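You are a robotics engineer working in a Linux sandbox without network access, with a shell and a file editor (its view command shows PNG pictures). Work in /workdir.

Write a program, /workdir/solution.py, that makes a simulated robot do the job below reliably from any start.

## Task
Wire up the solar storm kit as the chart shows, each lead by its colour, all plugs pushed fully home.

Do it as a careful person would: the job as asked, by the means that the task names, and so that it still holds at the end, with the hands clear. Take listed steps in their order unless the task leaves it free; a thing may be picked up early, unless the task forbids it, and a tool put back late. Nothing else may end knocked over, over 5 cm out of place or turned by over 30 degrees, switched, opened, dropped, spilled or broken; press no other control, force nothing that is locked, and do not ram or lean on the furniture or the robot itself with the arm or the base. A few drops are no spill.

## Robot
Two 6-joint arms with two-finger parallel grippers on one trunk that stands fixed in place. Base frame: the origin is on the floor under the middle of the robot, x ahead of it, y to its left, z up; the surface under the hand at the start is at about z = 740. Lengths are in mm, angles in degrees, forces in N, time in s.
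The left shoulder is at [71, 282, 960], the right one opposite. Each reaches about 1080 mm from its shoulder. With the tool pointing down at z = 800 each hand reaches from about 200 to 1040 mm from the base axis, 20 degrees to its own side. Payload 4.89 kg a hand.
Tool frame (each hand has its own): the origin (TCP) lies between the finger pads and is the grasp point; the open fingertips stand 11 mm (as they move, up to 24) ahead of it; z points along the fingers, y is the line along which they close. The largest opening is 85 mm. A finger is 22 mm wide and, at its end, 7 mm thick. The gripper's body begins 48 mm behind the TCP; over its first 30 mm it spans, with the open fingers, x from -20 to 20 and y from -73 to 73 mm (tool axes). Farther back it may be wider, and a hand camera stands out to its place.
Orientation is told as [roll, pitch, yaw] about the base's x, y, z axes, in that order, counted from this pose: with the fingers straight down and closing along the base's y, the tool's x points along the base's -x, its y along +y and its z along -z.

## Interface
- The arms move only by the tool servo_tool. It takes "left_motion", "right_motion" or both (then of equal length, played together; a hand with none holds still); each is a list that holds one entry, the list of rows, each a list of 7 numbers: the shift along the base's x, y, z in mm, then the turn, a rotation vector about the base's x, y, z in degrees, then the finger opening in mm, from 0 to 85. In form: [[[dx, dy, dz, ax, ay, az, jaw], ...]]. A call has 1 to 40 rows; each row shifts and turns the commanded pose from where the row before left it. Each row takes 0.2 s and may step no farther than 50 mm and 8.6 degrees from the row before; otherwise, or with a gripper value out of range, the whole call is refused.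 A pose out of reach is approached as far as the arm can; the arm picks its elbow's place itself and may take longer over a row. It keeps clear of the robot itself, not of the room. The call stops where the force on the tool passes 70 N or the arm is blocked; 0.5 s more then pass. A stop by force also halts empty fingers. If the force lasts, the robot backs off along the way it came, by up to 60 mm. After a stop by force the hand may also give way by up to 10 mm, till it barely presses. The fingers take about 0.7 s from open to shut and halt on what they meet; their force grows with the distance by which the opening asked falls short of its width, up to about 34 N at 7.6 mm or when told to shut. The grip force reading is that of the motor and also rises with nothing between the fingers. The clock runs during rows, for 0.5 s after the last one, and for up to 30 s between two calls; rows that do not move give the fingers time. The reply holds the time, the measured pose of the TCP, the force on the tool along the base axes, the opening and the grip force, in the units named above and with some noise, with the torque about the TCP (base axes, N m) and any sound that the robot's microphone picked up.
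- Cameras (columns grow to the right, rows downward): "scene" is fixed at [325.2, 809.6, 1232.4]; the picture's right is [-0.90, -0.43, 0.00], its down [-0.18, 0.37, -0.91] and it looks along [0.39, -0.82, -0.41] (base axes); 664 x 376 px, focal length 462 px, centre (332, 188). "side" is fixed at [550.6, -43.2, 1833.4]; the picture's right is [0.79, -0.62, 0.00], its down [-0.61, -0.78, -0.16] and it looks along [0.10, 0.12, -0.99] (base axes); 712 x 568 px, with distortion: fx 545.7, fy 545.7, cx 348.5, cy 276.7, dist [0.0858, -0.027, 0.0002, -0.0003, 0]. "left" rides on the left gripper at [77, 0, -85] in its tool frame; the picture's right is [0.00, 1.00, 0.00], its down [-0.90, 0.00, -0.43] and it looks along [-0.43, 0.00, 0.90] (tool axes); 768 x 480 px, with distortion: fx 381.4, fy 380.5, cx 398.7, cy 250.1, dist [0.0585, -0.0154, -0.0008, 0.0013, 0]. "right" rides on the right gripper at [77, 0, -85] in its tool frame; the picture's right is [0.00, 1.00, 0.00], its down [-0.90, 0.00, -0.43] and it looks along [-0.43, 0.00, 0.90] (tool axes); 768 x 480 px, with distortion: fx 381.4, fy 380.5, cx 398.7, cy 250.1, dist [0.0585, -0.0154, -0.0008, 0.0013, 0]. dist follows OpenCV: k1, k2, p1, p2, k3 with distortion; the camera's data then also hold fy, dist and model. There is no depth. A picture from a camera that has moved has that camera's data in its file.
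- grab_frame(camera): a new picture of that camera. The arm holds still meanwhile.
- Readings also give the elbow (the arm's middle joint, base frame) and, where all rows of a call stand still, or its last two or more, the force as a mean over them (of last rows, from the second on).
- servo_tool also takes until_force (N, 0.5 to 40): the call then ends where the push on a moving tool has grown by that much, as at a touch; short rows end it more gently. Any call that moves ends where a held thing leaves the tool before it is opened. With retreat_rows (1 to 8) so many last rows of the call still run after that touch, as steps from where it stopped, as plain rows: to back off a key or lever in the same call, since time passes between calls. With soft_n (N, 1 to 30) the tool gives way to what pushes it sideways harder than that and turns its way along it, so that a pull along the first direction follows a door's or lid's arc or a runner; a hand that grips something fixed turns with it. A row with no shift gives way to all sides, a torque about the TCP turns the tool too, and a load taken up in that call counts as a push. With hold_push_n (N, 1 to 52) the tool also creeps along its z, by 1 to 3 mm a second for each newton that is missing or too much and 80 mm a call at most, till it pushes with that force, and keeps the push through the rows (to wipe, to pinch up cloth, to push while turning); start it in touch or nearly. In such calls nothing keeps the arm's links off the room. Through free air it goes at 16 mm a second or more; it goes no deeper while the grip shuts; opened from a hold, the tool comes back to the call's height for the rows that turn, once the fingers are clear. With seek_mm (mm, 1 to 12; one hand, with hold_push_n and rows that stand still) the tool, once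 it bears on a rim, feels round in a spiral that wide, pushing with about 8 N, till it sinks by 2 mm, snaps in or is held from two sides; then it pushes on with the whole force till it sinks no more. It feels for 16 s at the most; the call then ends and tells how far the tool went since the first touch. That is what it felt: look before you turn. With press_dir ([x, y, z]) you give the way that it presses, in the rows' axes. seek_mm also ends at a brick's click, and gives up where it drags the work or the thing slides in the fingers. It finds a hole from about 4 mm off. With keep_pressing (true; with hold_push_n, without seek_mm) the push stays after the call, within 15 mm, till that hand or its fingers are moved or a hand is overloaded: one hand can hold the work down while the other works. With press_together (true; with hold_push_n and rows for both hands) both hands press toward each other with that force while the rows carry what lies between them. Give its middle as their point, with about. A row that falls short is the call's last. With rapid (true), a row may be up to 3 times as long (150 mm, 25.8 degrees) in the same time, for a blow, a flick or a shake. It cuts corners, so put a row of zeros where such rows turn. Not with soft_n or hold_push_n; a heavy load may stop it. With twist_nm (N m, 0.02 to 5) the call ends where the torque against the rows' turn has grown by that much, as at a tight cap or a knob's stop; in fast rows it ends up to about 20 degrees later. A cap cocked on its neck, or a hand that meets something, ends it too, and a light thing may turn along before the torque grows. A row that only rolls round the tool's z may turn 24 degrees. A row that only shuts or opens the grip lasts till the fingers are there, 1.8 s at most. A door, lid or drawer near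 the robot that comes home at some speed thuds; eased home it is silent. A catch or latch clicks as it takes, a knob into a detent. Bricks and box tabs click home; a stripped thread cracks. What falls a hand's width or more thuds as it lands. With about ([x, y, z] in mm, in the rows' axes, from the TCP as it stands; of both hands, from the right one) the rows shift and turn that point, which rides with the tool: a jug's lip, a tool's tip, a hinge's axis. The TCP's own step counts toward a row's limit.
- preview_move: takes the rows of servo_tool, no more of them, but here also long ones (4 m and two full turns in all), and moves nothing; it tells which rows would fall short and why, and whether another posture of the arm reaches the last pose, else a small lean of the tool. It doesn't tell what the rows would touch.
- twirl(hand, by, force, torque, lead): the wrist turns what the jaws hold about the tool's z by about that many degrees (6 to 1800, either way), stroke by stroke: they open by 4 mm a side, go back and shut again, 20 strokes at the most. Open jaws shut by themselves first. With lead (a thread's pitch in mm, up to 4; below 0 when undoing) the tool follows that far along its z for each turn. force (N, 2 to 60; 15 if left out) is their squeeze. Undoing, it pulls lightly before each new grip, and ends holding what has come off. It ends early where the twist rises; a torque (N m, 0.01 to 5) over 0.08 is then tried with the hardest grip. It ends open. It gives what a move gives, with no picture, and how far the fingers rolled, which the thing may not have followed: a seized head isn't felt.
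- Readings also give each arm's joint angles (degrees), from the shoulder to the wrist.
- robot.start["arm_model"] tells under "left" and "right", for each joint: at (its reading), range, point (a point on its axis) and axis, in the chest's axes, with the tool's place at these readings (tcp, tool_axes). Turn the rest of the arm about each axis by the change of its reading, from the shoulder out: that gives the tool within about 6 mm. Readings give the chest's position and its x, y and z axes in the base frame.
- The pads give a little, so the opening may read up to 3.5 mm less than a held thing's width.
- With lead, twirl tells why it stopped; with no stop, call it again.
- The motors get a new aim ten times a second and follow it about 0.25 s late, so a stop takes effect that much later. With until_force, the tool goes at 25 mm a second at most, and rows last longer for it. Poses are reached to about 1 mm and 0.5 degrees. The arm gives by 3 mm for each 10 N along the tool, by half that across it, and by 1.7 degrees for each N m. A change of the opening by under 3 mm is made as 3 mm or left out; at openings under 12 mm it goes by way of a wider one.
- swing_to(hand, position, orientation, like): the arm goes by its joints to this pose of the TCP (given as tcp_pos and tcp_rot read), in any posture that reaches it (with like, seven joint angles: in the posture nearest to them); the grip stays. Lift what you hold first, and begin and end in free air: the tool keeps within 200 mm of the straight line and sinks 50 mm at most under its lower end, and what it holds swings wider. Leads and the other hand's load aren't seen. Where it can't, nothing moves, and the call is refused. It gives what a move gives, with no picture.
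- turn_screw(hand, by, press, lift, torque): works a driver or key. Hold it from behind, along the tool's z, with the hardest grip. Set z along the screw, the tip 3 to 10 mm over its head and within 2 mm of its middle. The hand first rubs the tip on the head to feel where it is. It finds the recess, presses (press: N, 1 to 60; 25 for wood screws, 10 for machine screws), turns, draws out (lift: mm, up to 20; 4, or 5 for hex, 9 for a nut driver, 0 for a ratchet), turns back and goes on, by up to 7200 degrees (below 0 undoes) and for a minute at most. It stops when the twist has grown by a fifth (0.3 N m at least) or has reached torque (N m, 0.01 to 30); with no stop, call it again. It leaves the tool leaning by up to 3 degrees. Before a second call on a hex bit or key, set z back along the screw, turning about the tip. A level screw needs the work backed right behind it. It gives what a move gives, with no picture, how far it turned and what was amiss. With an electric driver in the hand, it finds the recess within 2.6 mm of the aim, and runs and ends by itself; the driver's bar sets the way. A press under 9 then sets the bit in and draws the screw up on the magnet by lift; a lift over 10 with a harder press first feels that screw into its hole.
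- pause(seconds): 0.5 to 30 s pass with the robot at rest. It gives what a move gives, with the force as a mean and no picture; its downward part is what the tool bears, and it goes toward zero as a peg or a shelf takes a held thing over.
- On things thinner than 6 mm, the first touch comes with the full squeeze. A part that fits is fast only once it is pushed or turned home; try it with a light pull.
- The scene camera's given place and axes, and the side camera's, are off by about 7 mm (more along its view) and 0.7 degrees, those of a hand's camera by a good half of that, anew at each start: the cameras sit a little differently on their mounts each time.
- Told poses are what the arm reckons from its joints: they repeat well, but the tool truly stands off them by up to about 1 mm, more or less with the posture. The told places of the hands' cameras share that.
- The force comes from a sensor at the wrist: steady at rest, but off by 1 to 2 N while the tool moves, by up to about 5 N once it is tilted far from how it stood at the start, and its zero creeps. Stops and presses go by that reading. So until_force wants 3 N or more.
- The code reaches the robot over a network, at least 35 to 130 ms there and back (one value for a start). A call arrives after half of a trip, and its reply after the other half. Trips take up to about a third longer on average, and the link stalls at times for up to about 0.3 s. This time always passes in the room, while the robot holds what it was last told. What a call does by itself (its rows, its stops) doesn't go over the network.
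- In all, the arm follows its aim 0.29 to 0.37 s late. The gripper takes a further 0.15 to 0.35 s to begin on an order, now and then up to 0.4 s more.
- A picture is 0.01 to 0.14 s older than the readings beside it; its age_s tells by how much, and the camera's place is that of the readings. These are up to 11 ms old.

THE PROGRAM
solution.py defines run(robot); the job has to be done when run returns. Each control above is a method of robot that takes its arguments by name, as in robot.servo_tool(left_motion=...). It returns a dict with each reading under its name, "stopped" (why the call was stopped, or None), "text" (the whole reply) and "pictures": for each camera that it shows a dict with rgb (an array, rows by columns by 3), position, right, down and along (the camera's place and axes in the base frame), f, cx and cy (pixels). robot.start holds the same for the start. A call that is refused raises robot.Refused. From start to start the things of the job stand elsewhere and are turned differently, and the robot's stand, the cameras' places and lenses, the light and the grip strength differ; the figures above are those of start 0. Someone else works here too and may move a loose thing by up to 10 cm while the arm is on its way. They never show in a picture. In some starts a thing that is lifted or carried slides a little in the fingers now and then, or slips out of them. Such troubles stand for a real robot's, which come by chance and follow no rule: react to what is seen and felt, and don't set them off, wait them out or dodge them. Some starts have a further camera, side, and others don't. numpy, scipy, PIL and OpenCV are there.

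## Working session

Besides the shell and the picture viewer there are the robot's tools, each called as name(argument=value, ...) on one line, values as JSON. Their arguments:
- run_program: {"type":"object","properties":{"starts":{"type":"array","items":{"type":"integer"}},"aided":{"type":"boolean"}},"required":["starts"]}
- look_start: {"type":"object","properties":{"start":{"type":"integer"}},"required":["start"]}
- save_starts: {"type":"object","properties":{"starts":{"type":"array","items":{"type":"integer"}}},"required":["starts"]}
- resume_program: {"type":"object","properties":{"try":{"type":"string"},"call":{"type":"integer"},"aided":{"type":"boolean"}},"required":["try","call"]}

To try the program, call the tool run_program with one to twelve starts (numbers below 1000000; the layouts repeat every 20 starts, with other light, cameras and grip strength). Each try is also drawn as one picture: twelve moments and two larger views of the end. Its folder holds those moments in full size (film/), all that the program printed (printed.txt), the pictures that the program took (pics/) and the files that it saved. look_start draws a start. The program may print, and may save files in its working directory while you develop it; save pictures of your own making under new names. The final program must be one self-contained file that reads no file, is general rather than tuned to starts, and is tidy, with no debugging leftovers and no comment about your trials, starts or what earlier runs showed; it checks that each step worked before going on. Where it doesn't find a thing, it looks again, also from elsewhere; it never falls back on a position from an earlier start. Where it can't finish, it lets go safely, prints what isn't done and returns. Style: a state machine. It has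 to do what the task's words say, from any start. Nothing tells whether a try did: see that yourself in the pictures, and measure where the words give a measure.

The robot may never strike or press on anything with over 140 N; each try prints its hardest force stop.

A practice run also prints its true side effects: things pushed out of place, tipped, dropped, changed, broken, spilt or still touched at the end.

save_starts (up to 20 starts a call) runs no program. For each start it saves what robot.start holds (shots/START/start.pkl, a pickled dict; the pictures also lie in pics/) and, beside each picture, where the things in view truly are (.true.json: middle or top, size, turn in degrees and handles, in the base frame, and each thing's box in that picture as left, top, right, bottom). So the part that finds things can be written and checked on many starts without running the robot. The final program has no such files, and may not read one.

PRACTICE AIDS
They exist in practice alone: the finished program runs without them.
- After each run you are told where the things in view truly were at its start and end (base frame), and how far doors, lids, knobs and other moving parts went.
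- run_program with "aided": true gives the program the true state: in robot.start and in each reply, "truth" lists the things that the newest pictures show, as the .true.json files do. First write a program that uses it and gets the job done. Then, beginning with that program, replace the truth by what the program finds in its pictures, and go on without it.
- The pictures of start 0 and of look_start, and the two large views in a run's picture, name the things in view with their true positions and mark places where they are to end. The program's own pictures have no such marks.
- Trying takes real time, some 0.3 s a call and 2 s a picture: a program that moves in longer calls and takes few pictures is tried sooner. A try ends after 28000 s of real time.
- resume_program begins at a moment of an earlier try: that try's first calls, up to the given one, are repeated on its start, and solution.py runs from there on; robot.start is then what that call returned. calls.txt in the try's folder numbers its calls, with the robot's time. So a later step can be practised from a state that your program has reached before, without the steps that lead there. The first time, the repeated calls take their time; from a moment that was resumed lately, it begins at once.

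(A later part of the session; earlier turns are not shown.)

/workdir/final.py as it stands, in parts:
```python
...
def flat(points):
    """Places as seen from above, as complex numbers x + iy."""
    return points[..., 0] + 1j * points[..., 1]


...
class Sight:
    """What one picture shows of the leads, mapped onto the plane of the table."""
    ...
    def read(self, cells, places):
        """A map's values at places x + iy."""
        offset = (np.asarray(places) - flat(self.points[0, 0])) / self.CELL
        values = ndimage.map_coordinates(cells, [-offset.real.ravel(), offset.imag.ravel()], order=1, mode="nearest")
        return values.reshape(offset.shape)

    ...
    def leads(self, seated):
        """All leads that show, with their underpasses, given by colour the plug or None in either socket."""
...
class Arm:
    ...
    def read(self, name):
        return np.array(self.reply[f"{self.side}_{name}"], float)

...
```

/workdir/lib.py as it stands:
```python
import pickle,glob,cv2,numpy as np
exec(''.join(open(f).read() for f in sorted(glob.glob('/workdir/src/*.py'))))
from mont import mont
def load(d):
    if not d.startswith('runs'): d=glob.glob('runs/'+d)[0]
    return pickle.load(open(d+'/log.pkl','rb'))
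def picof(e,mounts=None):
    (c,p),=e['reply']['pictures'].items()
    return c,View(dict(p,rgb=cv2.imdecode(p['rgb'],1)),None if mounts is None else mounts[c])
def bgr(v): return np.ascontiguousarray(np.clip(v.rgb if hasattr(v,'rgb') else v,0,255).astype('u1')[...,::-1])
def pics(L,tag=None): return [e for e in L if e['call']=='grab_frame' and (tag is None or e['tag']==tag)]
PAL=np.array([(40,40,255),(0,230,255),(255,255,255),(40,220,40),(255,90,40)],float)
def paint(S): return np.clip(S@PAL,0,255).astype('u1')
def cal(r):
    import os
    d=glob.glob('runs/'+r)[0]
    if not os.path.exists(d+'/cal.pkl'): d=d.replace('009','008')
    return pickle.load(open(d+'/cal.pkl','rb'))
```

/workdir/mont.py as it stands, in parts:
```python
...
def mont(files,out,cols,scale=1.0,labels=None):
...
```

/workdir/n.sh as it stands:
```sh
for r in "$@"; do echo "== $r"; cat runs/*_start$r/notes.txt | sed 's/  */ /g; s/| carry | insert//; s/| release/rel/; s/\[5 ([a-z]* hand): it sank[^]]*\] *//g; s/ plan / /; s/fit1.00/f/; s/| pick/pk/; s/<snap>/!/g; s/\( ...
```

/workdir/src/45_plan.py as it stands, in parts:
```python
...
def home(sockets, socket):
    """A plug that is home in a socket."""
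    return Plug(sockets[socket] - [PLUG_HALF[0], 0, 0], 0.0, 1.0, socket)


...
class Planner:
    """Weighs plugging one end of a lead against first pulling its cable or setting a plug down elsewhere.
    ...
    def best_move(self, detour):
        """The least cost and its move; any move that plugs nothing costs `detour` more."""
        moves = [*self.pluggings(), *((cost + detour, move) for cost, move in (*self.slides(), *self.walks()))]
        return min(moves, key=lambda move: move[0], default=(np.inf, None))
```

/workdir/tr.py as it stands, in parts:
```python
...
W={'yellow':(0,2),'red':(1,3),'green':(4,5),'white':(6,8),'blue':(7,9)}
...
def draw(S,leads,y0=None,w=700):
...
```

```bash
cd /workdir; cp -r src src_012; cp final.py final_012.py; W=150 sh n.sh 141 142 148 152
```

```text
== 141
23 44s - survey r w g<b b<g y<r 
28 50s G {106,-152@15 80,-251@15 u:b} 3.78 slide 269,-220>351,-173 
31 53s B {164,-308@-21 193,-404@-18 u:g} 1.09 164,-308>178,-231@24 pk f/1 g13.1 | set_down 
42 75s B {178,-234@22 194,-406@-17 u:g} 3.92 178,-234>#7 
48 78s G {107,-151@14 90,-252@7 u:} 0.07 107,-151>#4 pk f/1 g12.8  ! push7.1 rel 4:0.1 
61 100s G {in 87,-251@-16 u:} 0.00 87,-251>#5 pk f/0 g12.8  ! push7.7 rel 5:0.4 
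74 127s B {169,-202@20 195,-406@-18 u:} 0.08 169,-202>#7 pk fit0.97/2 g13.1  ! push7.1 rel 7:0.6 
91 149s B {in 187,-403@-61 u:} 0.04 187,-403>#9 pk f/2 g13.1  ! push9.3 rel 9:-1.4 
104 176s W {70,-6@-5 81,-108@-5 u:g} 1.33 slide 252,-66>407,-66 | slide g2.3 
116 194s W {233,-4@-4 237,-103@0 u:} 0.64 237,-103>#6 pk fit0.98/1 g13.1  ! push8.3 rel 6:-1.0 
131 217s W {in 222,2@78 u:} 0.10 222,2>#8 pk fit0.95/2 g12.8  ! push9.5 rel 8:-0.8 
144 245s R {127,193@11 101,93@11 u:} 0.04 127,193>#1 pk f/0 g13.1  ! push7.7 rel 1:-0.8 
158 267s R {in 99,92@4 u:} 0.00 99,92>#3 pk f/1 g13.1  ! push8.2 rel 3:-1.2 
171 290s Y {124,125@-9 147,31@-10 u:} 0.93 slide 277,160>324,287 | slide g3.2 
181 305s Y {195,194@-37 264,118@-37 u:} 0.11 195,194>#0 pk f/2 g13.1  ! push9.4 rel 0:-0.1 
194 331s Y {in 259,113@-90 u:} 0.15 259,113>#2 pk f/3 g13.1  ! push8.9 rel 2:-1.0 
209 368s Y inspect 0:-0.4 1:-0.9 2:-1.0 3:-1.3 4:-0.3 5:0.1 6:-1.2 7:0.7 8:-0.8 9:-1.4 
218 371s Y finish 
== 142
23 43s - survey r y<w w g b 
28 49s G {69,-198@-4 75,-301@-3 u:} 0.09 69,-198>#4 pk f/1 g12.8  ! push6.8 rel 4:-0.3 
42 71s G {in 73,-290@-45 u:} 0.00 73,-290>#5 pk f/2 g13.2  push-3.0 ! feel6.5(-1.0,2.8) rel 5:0.3 
56 97s B {110,-348@-15 136,-448@-15 u:} 0.05 136,-448>#9 pk f/1 g12.8  ! push6.6 rel 9:-1.7 
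69 118s B {105,-352@15 in u:} 0.00 105,-352>#7 pk f/1 g13.2  push-1.0 feel5.1(-1.1,5.7) ! push8.7 rel 7:-0.3 
85 153s W {134,77@-4 130,-26@1 u:} 0.30 130,-26>#6 pk f/1 g12.8  ! push8.4 rel 6:-1.4 
98 175s W {in 148,82@57 u:} 0.03 148,82>#8 pk fit0.94/1 g12.8  push2.1 feel6.9(-1.6,5.9) push8.6 ! push12.2 rel 8:-1.6 
116 220s Y {150,32@-13 177,-66@-16 u:} 0.38 150,32>#0 pk f/1 g13.2  ! push8.9 rel 0:-0.5 
130 243s Y {in 166,12@-78 u:} 0.11 166,12>#2 pk f/2 g12.8  ! push7.3 rel 2:-0.4 
143 267s R {149,212@0 148,110@1 u:y} 1.01 slide 272,106>320,23 | slide g3.3 
153 282s R {219,165@14 204,73@24 u:} 0.16 219,165>#1 pk f/1 g13.2  push0.6 ! feel9.7(-1.0,2.3) rel 1:-0.4 
167 307s R {in 179,58@-54 u:} 0.02 179,58>#3 pk f/2 g12.8  ! push7.4 rel 3:-0.4 
180 342s R inspect 0:-0.7 1:-0.6 2:-0.7 3:-0.7 4:0.2 5:-0.2 6:-1.5 7:0.5 8:-1.3 9:-1.6 
189 345s R finish 
== 148
23 45s - survey y w<g g b r 
28 52s G {162,-50@11 137,-151@11 u:} 0.05 162,-50>#4 pk f/1 g13.0  ! push9.8 rel 4:0.1 
42 75s G {in 124,-160@-27 u:} 0.00 124,-160>#5 pk f/1 g13.3  ! push9.7 rel 5:-0.8 
55 98s B {148,-330@-30 201,-419@-30 u:} 0.07 201,-419>#9 pk f/1 g13.0  ! push8.9 rel 9:-1.5 
68 121s B {137,-330@40 in u:} 0.00 137,-330>#7 pk f/0 g13.0  ! push9.7 rel 7:-0.4 
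81 143s W {60,41@7 49,-61@8 u:g} 1.14 slide 237,-13>389,74 | slide low1.4 g2.5 low1.2 
91 161s W {210,73@-16 229,-31@-10 u:} 0.31 229,-31>#6 pk f/1 low1.9 g13.0  push1.7 feel7.4(0.3,3.3) ! push11.1 rel 6:-1.8 
107 195s W {in 198,63@82 u:} 0.12 198,63>#8 pk fit0.98/1 g13.3  ! push11.5 rel 8:-1.1 
120 224s R {130,327@23 91,234@25 u:} 0.15 91,234>#3 pk f/1 g13.3  ! push11.4 rel 3:-0.3 
134 248s R {126,292@69 in u:} 0.07 126,292>#1 pk f/1 low1.3 g13.0  ! push11.0 rel 1:-0.4 
147 274s Y {56,183@-12 87,83@-14 u:r} 0.81 slide 238,201>305,318 | slide low1.7 g1.1 low2.2 
157 290s Y {147,238@-39 179,182@-24 u:} 0.07 147,238>#0 pk fit0.99/1 low1.5 g13.0  push0.5 ! feel10.0(-0.6,2.3) rel 0:0.1 
171 316s Y {in 170,175@-55 u:} 0.02 170,175>#2 pk f/0 g13.3  ! push10.1 rel 2:-1.0 
184 353s Y inspect 0:-0.4 1:-0.2 2:-0.9 3:-0.6 4:0.2 5:-0.3 6:-1.2 7:0.6 8:-0.3 9:-1.1 
193 356s Y finish 
== 152
23 45s - survey y w<y g b r 
28 47s Y {127,30@-1 128,-72@0 u:} 0.88 127,30>76,119@29 pk f/1 g12.9 | set_down 
39 66s Y {76,118@20 125,-70@-16 u:} 0.03 125,-70>#2 
41 73s G {156,-162@-12 178,-263@-12 u:} 0.09 156,-162>#4 pk f/2 g12.9  ! push8.3 rel 4:-0.6 
55 96s G {in 169,-258@-61 u:} 0.04 169,-258>#5 pk f/2 g13.3  ! push6.1 rel 5:-1.2 
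68 121s B {102,-330@-3 108,-432@-3 u:} 0.06 108,-432>#9 pk f/1 g12.9  push-1.5 ! feel7.7(-1.5,2.4) rel 9:-1.8 
82 147s B {100,-331@21 in u:} 0.00 100,-331>#7 pk f/2 g12.9  ! push8.5 rel 7:-0.1 
95 170s W {127,82@8 112,-19@7 u:} 2.37 slide 274,-33>331,66 | slide g3.1 
105 186s W {163,81@-20 187,-11@-28 u:} 2.69 163,81>#6 
107 193s Y {77,116@0 129,-63@-36 u:g} 1.08 slide 272,57>385,77 | slide g2.4 
118 211s Y {191,115@-7 232,-17@-18 u:} 1.14 232,-17>#2 pk f/0 g12.9  ! push9.1 rel 2:-0.5 
131 234s Y {183,153@48 in u:} 0.00 183,153>#0 pk fit0.98/2 g13.3  ! push8.3 rel 0:-0.1 
144 260s W {160,87@-28 187,-11@-28 u:} 0.31 187,-11>#6 pk f/1 g12.9  push-2.3 feel5.2(-1.0,4.0) ! push8.1 rel 6:-2.0 
161 295s W {in 147,73@68 u:} 0.07 147,73>#8 pk f/1 g12.9  ! push10.5 rel 8:-0.6 
174 323s R {78,354@22 35,259@23 u:y} 1.23 slide 229,261>404,261 | slide g3.1 
185 341s R {238,324@9 218,222@11 u:} 0.40 218,222>#1 pk f/0 g12.9  ! push9.6 rel 1:-0.3 
198 363s R {in 228,335@76 u:} 0.10 228,335>#3 pk f/2 g12.9  ! push10.3 rel 3:-0.3 
211 401s R inspect 0:-0.6 1:-0.8 2:-0.6 3:0.1 4:1.0 5:-0.8 6:-1.9 7:0.6 8:-0.8 9:-1.4 
220 404s R finish 
```

View /workdir/runs/012_start152/film.png

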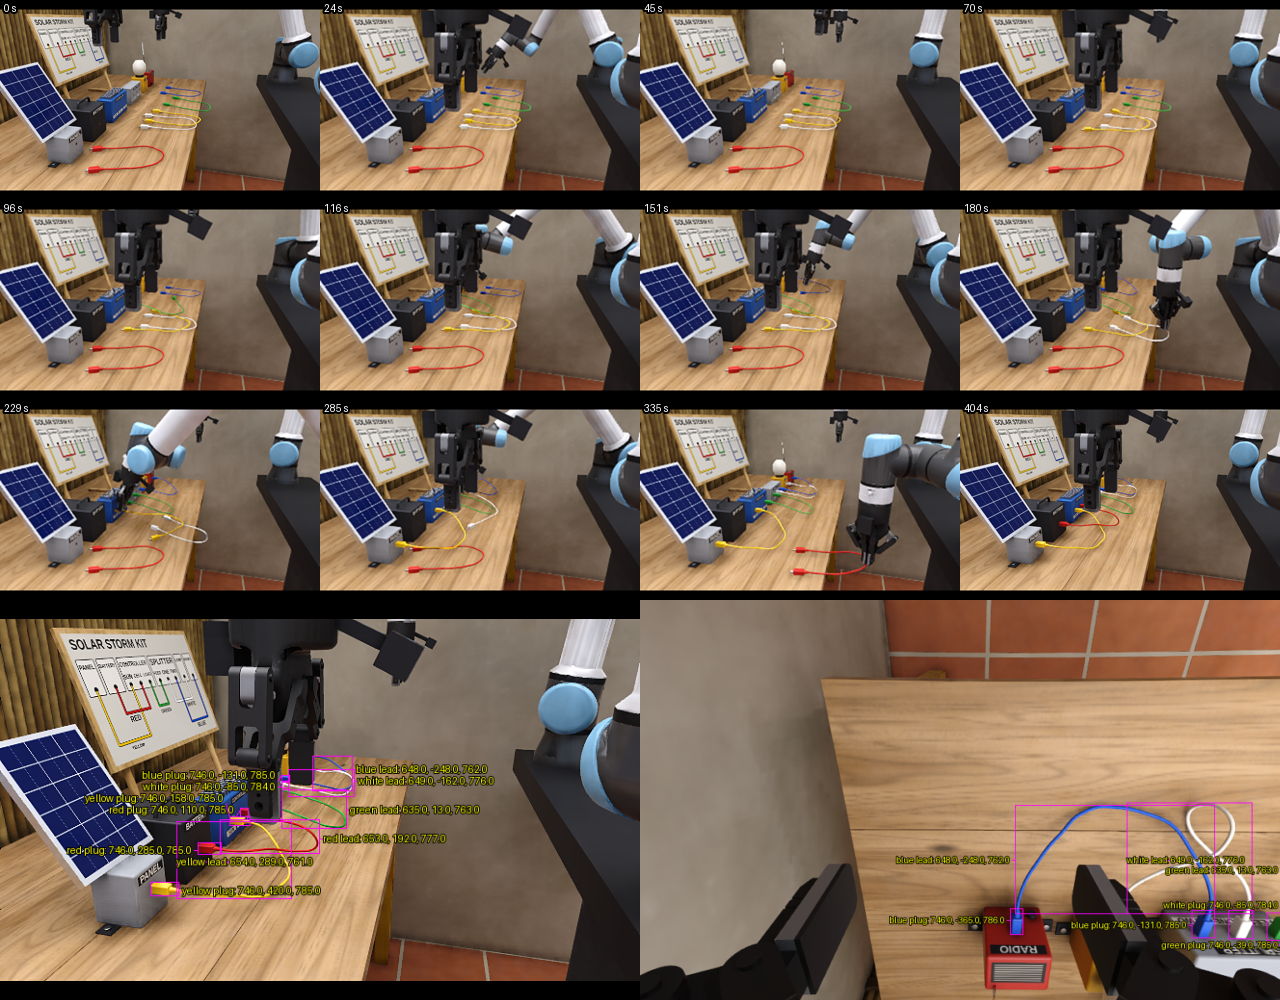

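```bash
cd /workdir && W=150 sh n.sh 140 143 149 156 | grep -v 'pk f/[012] g1[23].[0-9]  ! push[0-9.]* rel [0-9]:-*[01].[0-9] *$'; cat runs/012_*/time.txt | tr '\n' ' '
```

```text
== 140
23 44s - survey r<y y<r<w w g b 
28 46s Y {101,51@-15 127,-48@-15 u:rw} 5.97 slide 142,63>91,353 
57 100s Y {101,51@-15 128,-48@-15 u:rw} 5.97 slide 143,63>92,354 
60 107s W {96,-8@-13 121,-108@-13 u:} 0.27 121,-108>#6 pk f/0 g12.9  ! push9.0 rel 6:-2.0 
74 129s W {in 92,-13@21 u:} 0.00 92,-13>#8 pk fit0.98/2 g13.2  push8.2 ! push8.3 rel 8:-1.3 
116 210s R {240,265@82 189,281@108 u:y} 1.78 slide 226,107>268,71 
118 216s G {103,-193@-8 120,-295@-9 u:b} 0.81 slide 280,-188>354,-100 | slide g2.6 
155 281s R {240,265@82 189,281@108 u:y} 1.73 slide 227,106>269,71 | slide g2.6 
166 296s R {259,229@78 141,237@85 u:y} 1.78 slide 266,88>229,-123 | slide g2.6 
189 340s R {in 80,80@-9 u:y} 1.61 slide 179,108>278,165 | slide g3.3 
212 390s R inspect 0:-0.6 1:-0.9 2:-1.3 3:-1.0 4:-0.4 5:-0.2 6:-1.7 7:-0.1 8:-1.3 9:-1.2 
221 393s R finish 
== 143
23 43s - survey y w<y g<b b<g r 
28 49s B {100,-326@-14 124,-425@-14 u:g} 3.89 124,-425>#9 
31 52s G {188,-167@37 124,-246@33 u:b} 1.27 124,-246>144,-358@-36 pk f/2 g12.9 | set_down 
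42 69s B {101,-325@-14 124,-425@-14 u:} 0.06 124,-425>#9 pk f/1 g12.9  ! push6.1 rel 9:-2.2 
95 161s Y {136,23@-25 185,-67@-26 u:} 0.90 136,23>55,120@17 pk f/1 g13.2 | set_down 
146 251s W {in 56,-38@22 u:} 0.00 56,-38>#8 pk f/0 g12.9  ! push8.5 rel 8:-2.0 
159 275s G {182,-165@33 139,-360@-7 u:b} 1.60 slide 282,-348>376,-332 | slide g3.1 
182 312s G {226,-361@-81 in u:} 0.12 226,-361>#4 pk f/3 g13.2  ! push6.2 rel 4:-0.9 
195 349s G inspect 9:-2.4 8:-2.3 7:-0.1 6:-2.8 5:-0.9 4:-0.6 3:-0.8 2:-1.2 1:-0.5 0:-0.2 
204 352s G finish 
== 149
23 43s - survey y w<y g b r 
28 45s Y {90,48@-19 134,-58@-22 u:} 0.86 90,48>63,121@17 pk f/4 g13.1 | set_down 
39 64s Y {67,119@11 135,-58@-25 u:} 0.03 135,-58>#2 pk f/4 g12.8  ! push11.4 rel 2:-0.3 
52 87s Y {66,121@-7 in u:} 0.00 66,121>#0 pk f/3 g12.8  ! push10.8 rel 0:-0.4 
120 207s W {75,-5@8 54,-116@9 u:g} 1.39 slide 235,-108>410,-108 | slide g2.4 
145 247s W {in 221,-27@75 u:} 0.09 221,-27>#8 pk fit0.98/1 g12.8  ! push10.7 rel 8:-0.8 
158 274s R {120,316@31 68,226@29 u:y} 1.12 slide 192,154>290,-14 | slide g3.2 
197 350s R inspect 0:-0.2 1:-0.8 2:-0.5 3:-0.6 4:0.1 5:0.2 6:-1.3 7:0.6 8:-0.8 9:-1.6 
206 352s R finish 
== 156
23 42s - survey y<w w g b r 
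54 95s B {51,-357@5 42,-460@4 u:} 0.04 42,-460>#9 pk f/1 g12.8  ! push9.0 rel 9:-2.5 
96 160s W {108,-49@65 in u:} 1.35 slide 175,-190>202,-342 | slide g2.4 
106 177s W {195,-183@82 in u:} 1.09 slide 202,-382>193,-436 | slide g3.1 
116 191s W {205,-232@87 in u:} 1.55 slide 225,-386>176,-444 | slide g2.9 
126 206s W {223,-288@100 in u:} 1.81 slide 205,-444>157,-502 | slide g3.1 
136 221s W {254,-359@125 in u:} 2.66 slide 208,-451>188,-565 
138 227s Y {126,31@18 101,-84@16 u:} 0.93 126,31>148,155@67 pk f/1 g13.2 | set_down 
176 292s G {163,-252@55 106,-243@55 u:} 1.09 163,-252>#4 pk f/1 low-1.3 g13.2  ! push9.9 rel 4:-0.5 
205 340s W {261,-346@110 in u:} 0.23 261,-346>#6 pk fit0.98/1 g12.8  ! push11.3 rel 6:-2.7 
220 379s W inspect 9:-1.6 8:-1.6 7:-0.1 6:-2.0 5:-1.5 4:-0.2 3:-0.5 2:-1.0 1:-0.9 0:-0.7 
231 382s W finish 
real 1599 cpu 27 real 1531 cpu 26 real 1434 cpu 19 real 1442 cpu 23 real 1508 cpu 21 real 1463 cpu 23 real 1717 cpu 25 real 1588 cpu 25 
```

```bash
cd /workdir && cat > plans.py <<'E'
from tr import *
# plans.py start n0-n1|n,n,.. cols scale
r=sys.argv[1]; d=glob.glob('runs/*_start'+r)[0]; L=load(d); so,m=cal('*_start'+r)[:2]; PL=pickle.load(open(d+'/plans.pkl','rb'))
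a=sys.argv[2]
N=[p for p in PL if int(a.split('-')[0])<=p['n']<=int(a.split('-')[1])] if '-' in a else [next(p for p in PL if p['n']>=int(x)) for x in a.split(',')]
ims=[];lab=[]
for p in N:
    S=Sight(picof(L[p['n']],m)[1],so); leads=S.leads({c:[home(so,k) if k in p['seated'] else None for k in W[c]] for c in W}); im,px=draw(S,leads)
    txt=''
    if p['colour'] in leads:
        cost,mv=Planner(S,leads,p['colour'],W,p['seated'],p['refused'],p['leeway']).best_move(p['detour']); txt='%.2f'%cost
        if mv: cv2.arrowedLine(im,*(tuple(px(flat(q)).tolist()) for q in ((mv.start,mv.end) if isinstance(mv,Slide) else (mv.plug.pos,mv.goal.pos))),(255,255,0),3,tipLength=.05)
    if p['move']: cv2.arrowedLine(im,*(tuple(px(flat(q)).tolist()) for q in p['move']),(255,0,255),1,tipLength=.05)
    ims.append(im); lab.append('%d %s %s'%(p['n'],p['colour'],txt))
mont(ims,'v/a.png',int(sys.argv[3]),float(sys.argv[4]),lab)
E
W=130 sh n.sh 140 | cut -c1-110; python plans.py 140 28-205 4 0.72
```

```text
== 140
23 44s - survey r<y y<r<w w g b 
28 46s Y {101,51@-15 127,-48@-15 u:rw} 5.97 slide 142,63>91,353 
30 52s B {52,-369@-17 82,-468@-18 u:} 0.04 82,-468>#9 pk f/1 g12.9  ! push8.7 rel 9:-1.1 
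44 74s B {52,-371@-10 in u:} 0.00 52,-371>#7 pk f/2 g13.2  ! push8.4 rel 7:0.5 
57 100s Y {101,51@-15 128,-48@-15 u:rw} 5.97 slide 143,63>92,354 
60 107s W {96,-8@-13 121,-108@-13 u:} 0.27 121,-108>#6 pk f/0 g12.9  ! push9.0 rel 6:-2.0 
74 129s W {in 92,-13@21 u:} 0.00 92,-13>#8 pk fit0.98/2 g13.2  push8.2 ! push8.3 rel 8:-1.3 
89 160s Y {101,51@-15 127,-48@-13 u:r} 3.05 101,51>#0 pk f/2 g12.9  ! push9.1 rel 0:0.0 
103 184s Y {in 117,-12@-78 u:r} 1.91 117,-12>#2 pk f/2 g13.2  ! push8.4 rel 2:-0.6 
116 210s R {240,265@82 189,281@108 u:y} 1.78 slide 226,107>268,71 
118 216s G {103,-193@-8 120,-295@-9 u:b} 0.81 slide 280,-188>354,-100 | slide g2.6 
129 231s G {186,-147@-28 233,-247@-24 u:} 0.10 186,-147>#4 pk f/1 g12.9  ! push8.6 rel 4:0.2 
142 254s G {in 226,-248@-78 u:} 0.11 226,-248>#5 pk f/1 g13.2  ! push7.0 rel 5:-0.0 
155 281s R {240,265@82 189,281@108 u:y} 1.73 slide 227,106>269,71 | slide g2.6 
166 296s R {259,229@78 141,237@85 u:y} 1.78 slide 266,88>229,-123 | slide g2.6 
176 314s R {270,14@101 116,78@67 u:} 1.24 270,14>#1 pk f/2 g12.9  ! push8.9 rel 1:-0.2 
189 340s R {in 80,80@-9 u:y} 1.61 slide 179,108>278,165 | slide g3.3 
199 355s R {in 189,104@-48 u:} 0.00 189,104>#3 pk f/0 g13.2  ! push6.8 rel 3:-0.4 
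212 390s R inspect 0:-0.6 1:-0.9 2:-1.3 3:-1.0 4:-0.4 5:-0.2 6:-1.7 7:-0.1 8:-1.3 9:-1.2 
221 393s R finish 
```

View /workdir/v/a.png

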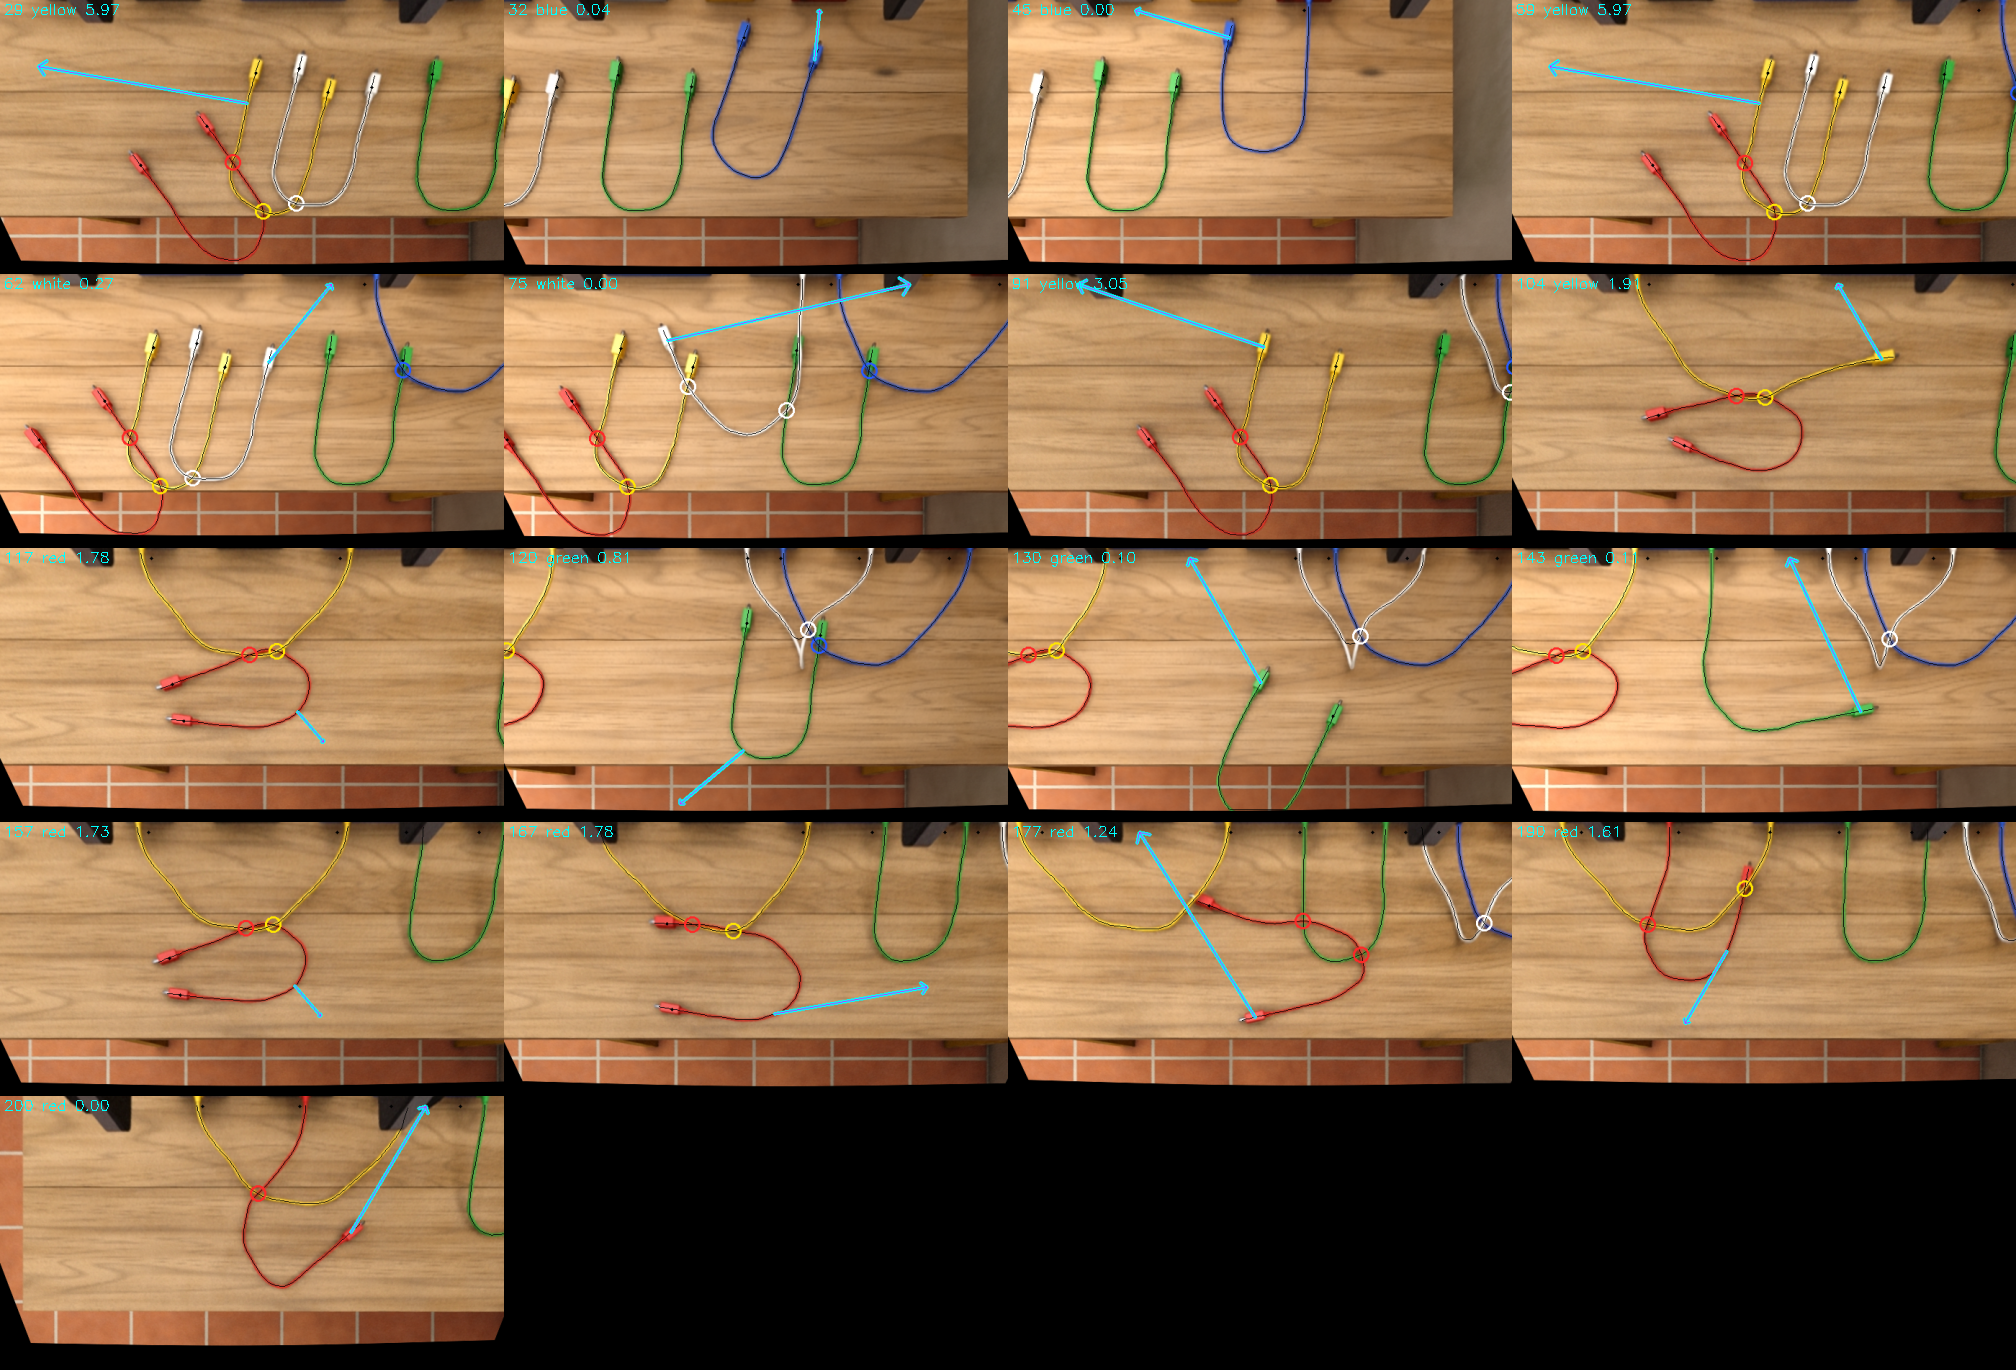

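```bash
cd /workdir && python plans.py 156 80-210 4 0.72
```

```text
(no output)
```

View /workdir/v/a.png

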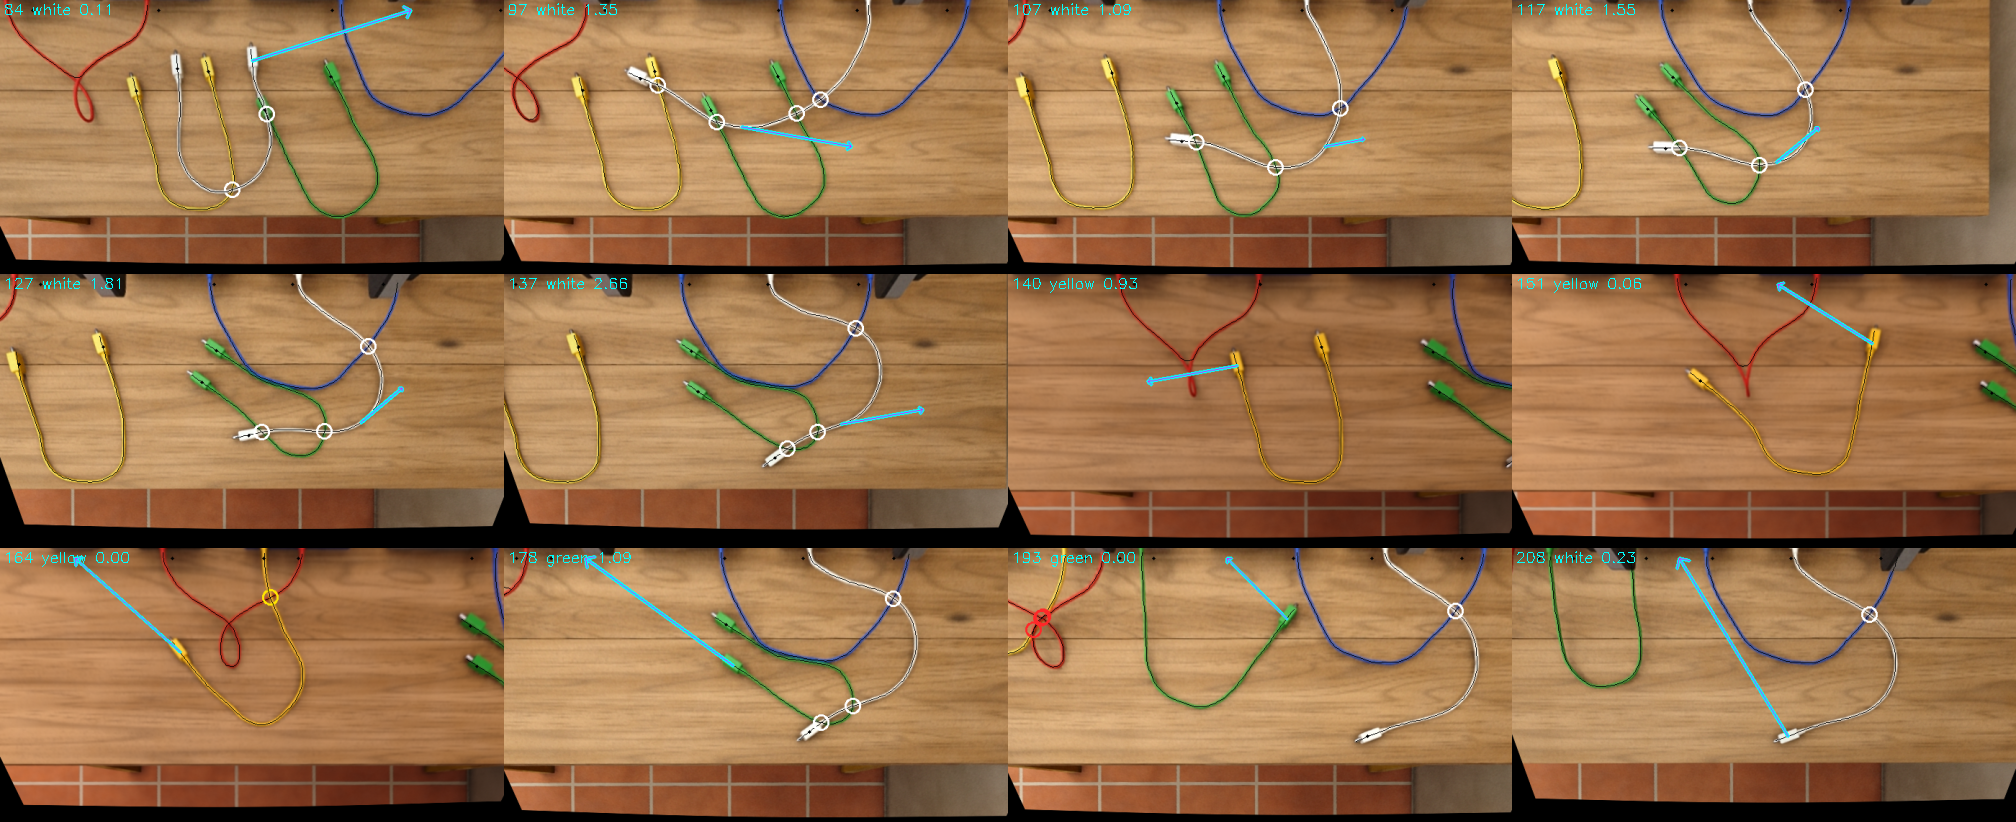

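```bash
cd /workdir && cat > t9.py <<'E'
import glob,re,numpy as np,sys
SY=[310,175,48,0,-48,-149,-195,-241,-350,-475]
rows=[]
for d in sorted(glob.glob('runs/01[2-9]_*')):
    ls=[l for l in open(d+'/notes.txt').read().split('\n') if ' plan ' in l]
    for a,b in zip(ls,ls[1:]):
        m=re.search(r' (\w) plan \{(-?\d+),(-?\d+)@(-?\d+) (-?\d+),(-?\d+)@(-?\d+) u:(\w*)\} [\d.]+ (-?\d+),(-?\d+)>#(\d).*release',a)
        n=re.search(r' (\w) plan \{(?:in )?(-?\d+),(-?\d+)@(-?\d+)(?: in)? u',b)
        if not(m and n and m[1]==n[1]): continue
        v=[int(x) for x in m.groups()[1:7]]; end=int((v[0],v[1])!=(int(m[9]),int(m[10])))
        o=v[3:] if end==0 else v[:3]; p=-o[0]+1j*o[1]; seat=-14+1j*SY[int(m[11])]; q=-int(n[2])+1j*int(n[3]); away=p-seat; way=away/abs(away)
        g=-int(m[9])+1j*int(m[10]); dd=(q-p)/way; turn=(np.angle(away,deg=True)-o[2]+180)%360-180
        rows.append((abs(away),d[-3:],m[1],end,m[11],dd.real,dd.imag*np.sign(turn),turn,(int(n[4])-o[2]+180)%360-180))
for r in sorted(rows): print('%3d %s %s e%d #%s along %4d across %4d  to-turn %4d turned %4d'%r)
E
python t9.py
```

```text
 77 143 Y e1 #2 along    0 across    0  to-turn  109 turned   -3
 88 149 Y e1 #2 along    1 across   -1  to-turn  115 turned  -18
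112 140 B e1 #9 along   -1 across    0  to-turn  126 turned    7
119 141 R e0 #1 along    0 across   -2  to-turn -147 turned   -7
123 156 B e1 #9 along    0 across    0  to-turn  102 turned    1
140 140 R e0 #1 along  -27 across   23  to-turn  156 turned  -76
142 149 B e1 #9 along    0 across    0  to-turn  120 turned    3
159 142 B e1 #9 along   -6 across   -1  to-turn  142 turned   30
160 148 G e0 #4 along   -4 across  -15  to-turn -151 turned  -38
167 143 W e1 #6 along   -5 across    0  to-turn  109 turned   26
169 152 B e1 #9 along   -1 across   -1  to-turn  124 turned   24
170 156 Y e1 #2 along    2 across   -8  to-turn   90 turned  -14
173 143 B e1 #9 along   -6 across    0  to-turn  134 turned   24
189 152 Y e1 #2 along    5 across  -38  to-turn  166 turned   55
190 143 R e1 #1 along   -7 across    0  to-turn  119 turned   38
190 149 R e0 #1 along  -17 across   26  to-turn  176 turned  -75
197 148 B e1 #9 along   -7 across   -8  to-turn  162 turned   70
204 140 W e1 #6 along   -6 across   -1  to-turn  126 turned   34
205 156 R e1 #1 along   -5 across   -1  to-turn  100 turned   23
208 148 Y e0 #0 along   -2 across  -11  to-turn -118 turned  -31
212 149 G e0 #4 along   -5 across   -1  to-turn -105 turned  -33
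215 156 G e0 #4 along  -13 across   -2  to-turn -170 turned  -90
215 142 R e0 #1 along  -14 across  -25  to-turn -175 turned  -78
217 141 G e0 #4 along   -1 across   -2  to-turn -117 turned  -23
244 141 B e0 #7 along   -7 across   -3  to-turn -119 turned  -43
260 142 G e0 #4 along  -11 across    0  to-turn -100 turned  -42
268 149 W e1 #6 along   -2 across  -15  to-turn  143 turned   74
269 152 R e1 #1 along   -2 across  -14  to-turn  137 turned   67
270 152 G e0 #4 along   -9 across   -4  to-turn -115 turned  -49
290 141 W e1 #6 along   -4 across  -11  to-turn  142 turned   82
295 140 G e0 #4 along   -4 across   -5  to-turn -113 turned  -54
297 142 W e1 #6 along   10 across   10  to-turn  117 turned   61
304 143 G e0 #5 along   -4 across   -6  to-turn -126 turned  -71
315 141 Y e0 #0 along    0 across   -7  to-turn -105 turned  -53
317 152 W e1 #6 along  -18 across   -5  to-turn  145 turned   96
332 148 W e1 #6 along  -15 across   -3  to-turn  142 turned   98
333 156 W e1 #8 along  -19 across   18  to-turn   99 turned   60
346 148 R e1 #3 along  -34 across    7  to-turn   86 turned   46
375 140 Y e0 #0 along  -37 across    1  to-turn  -94 turned  -65
409 142 Y e0 #0 along  -75 across   20  to-turn  -97 turned  -62
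```

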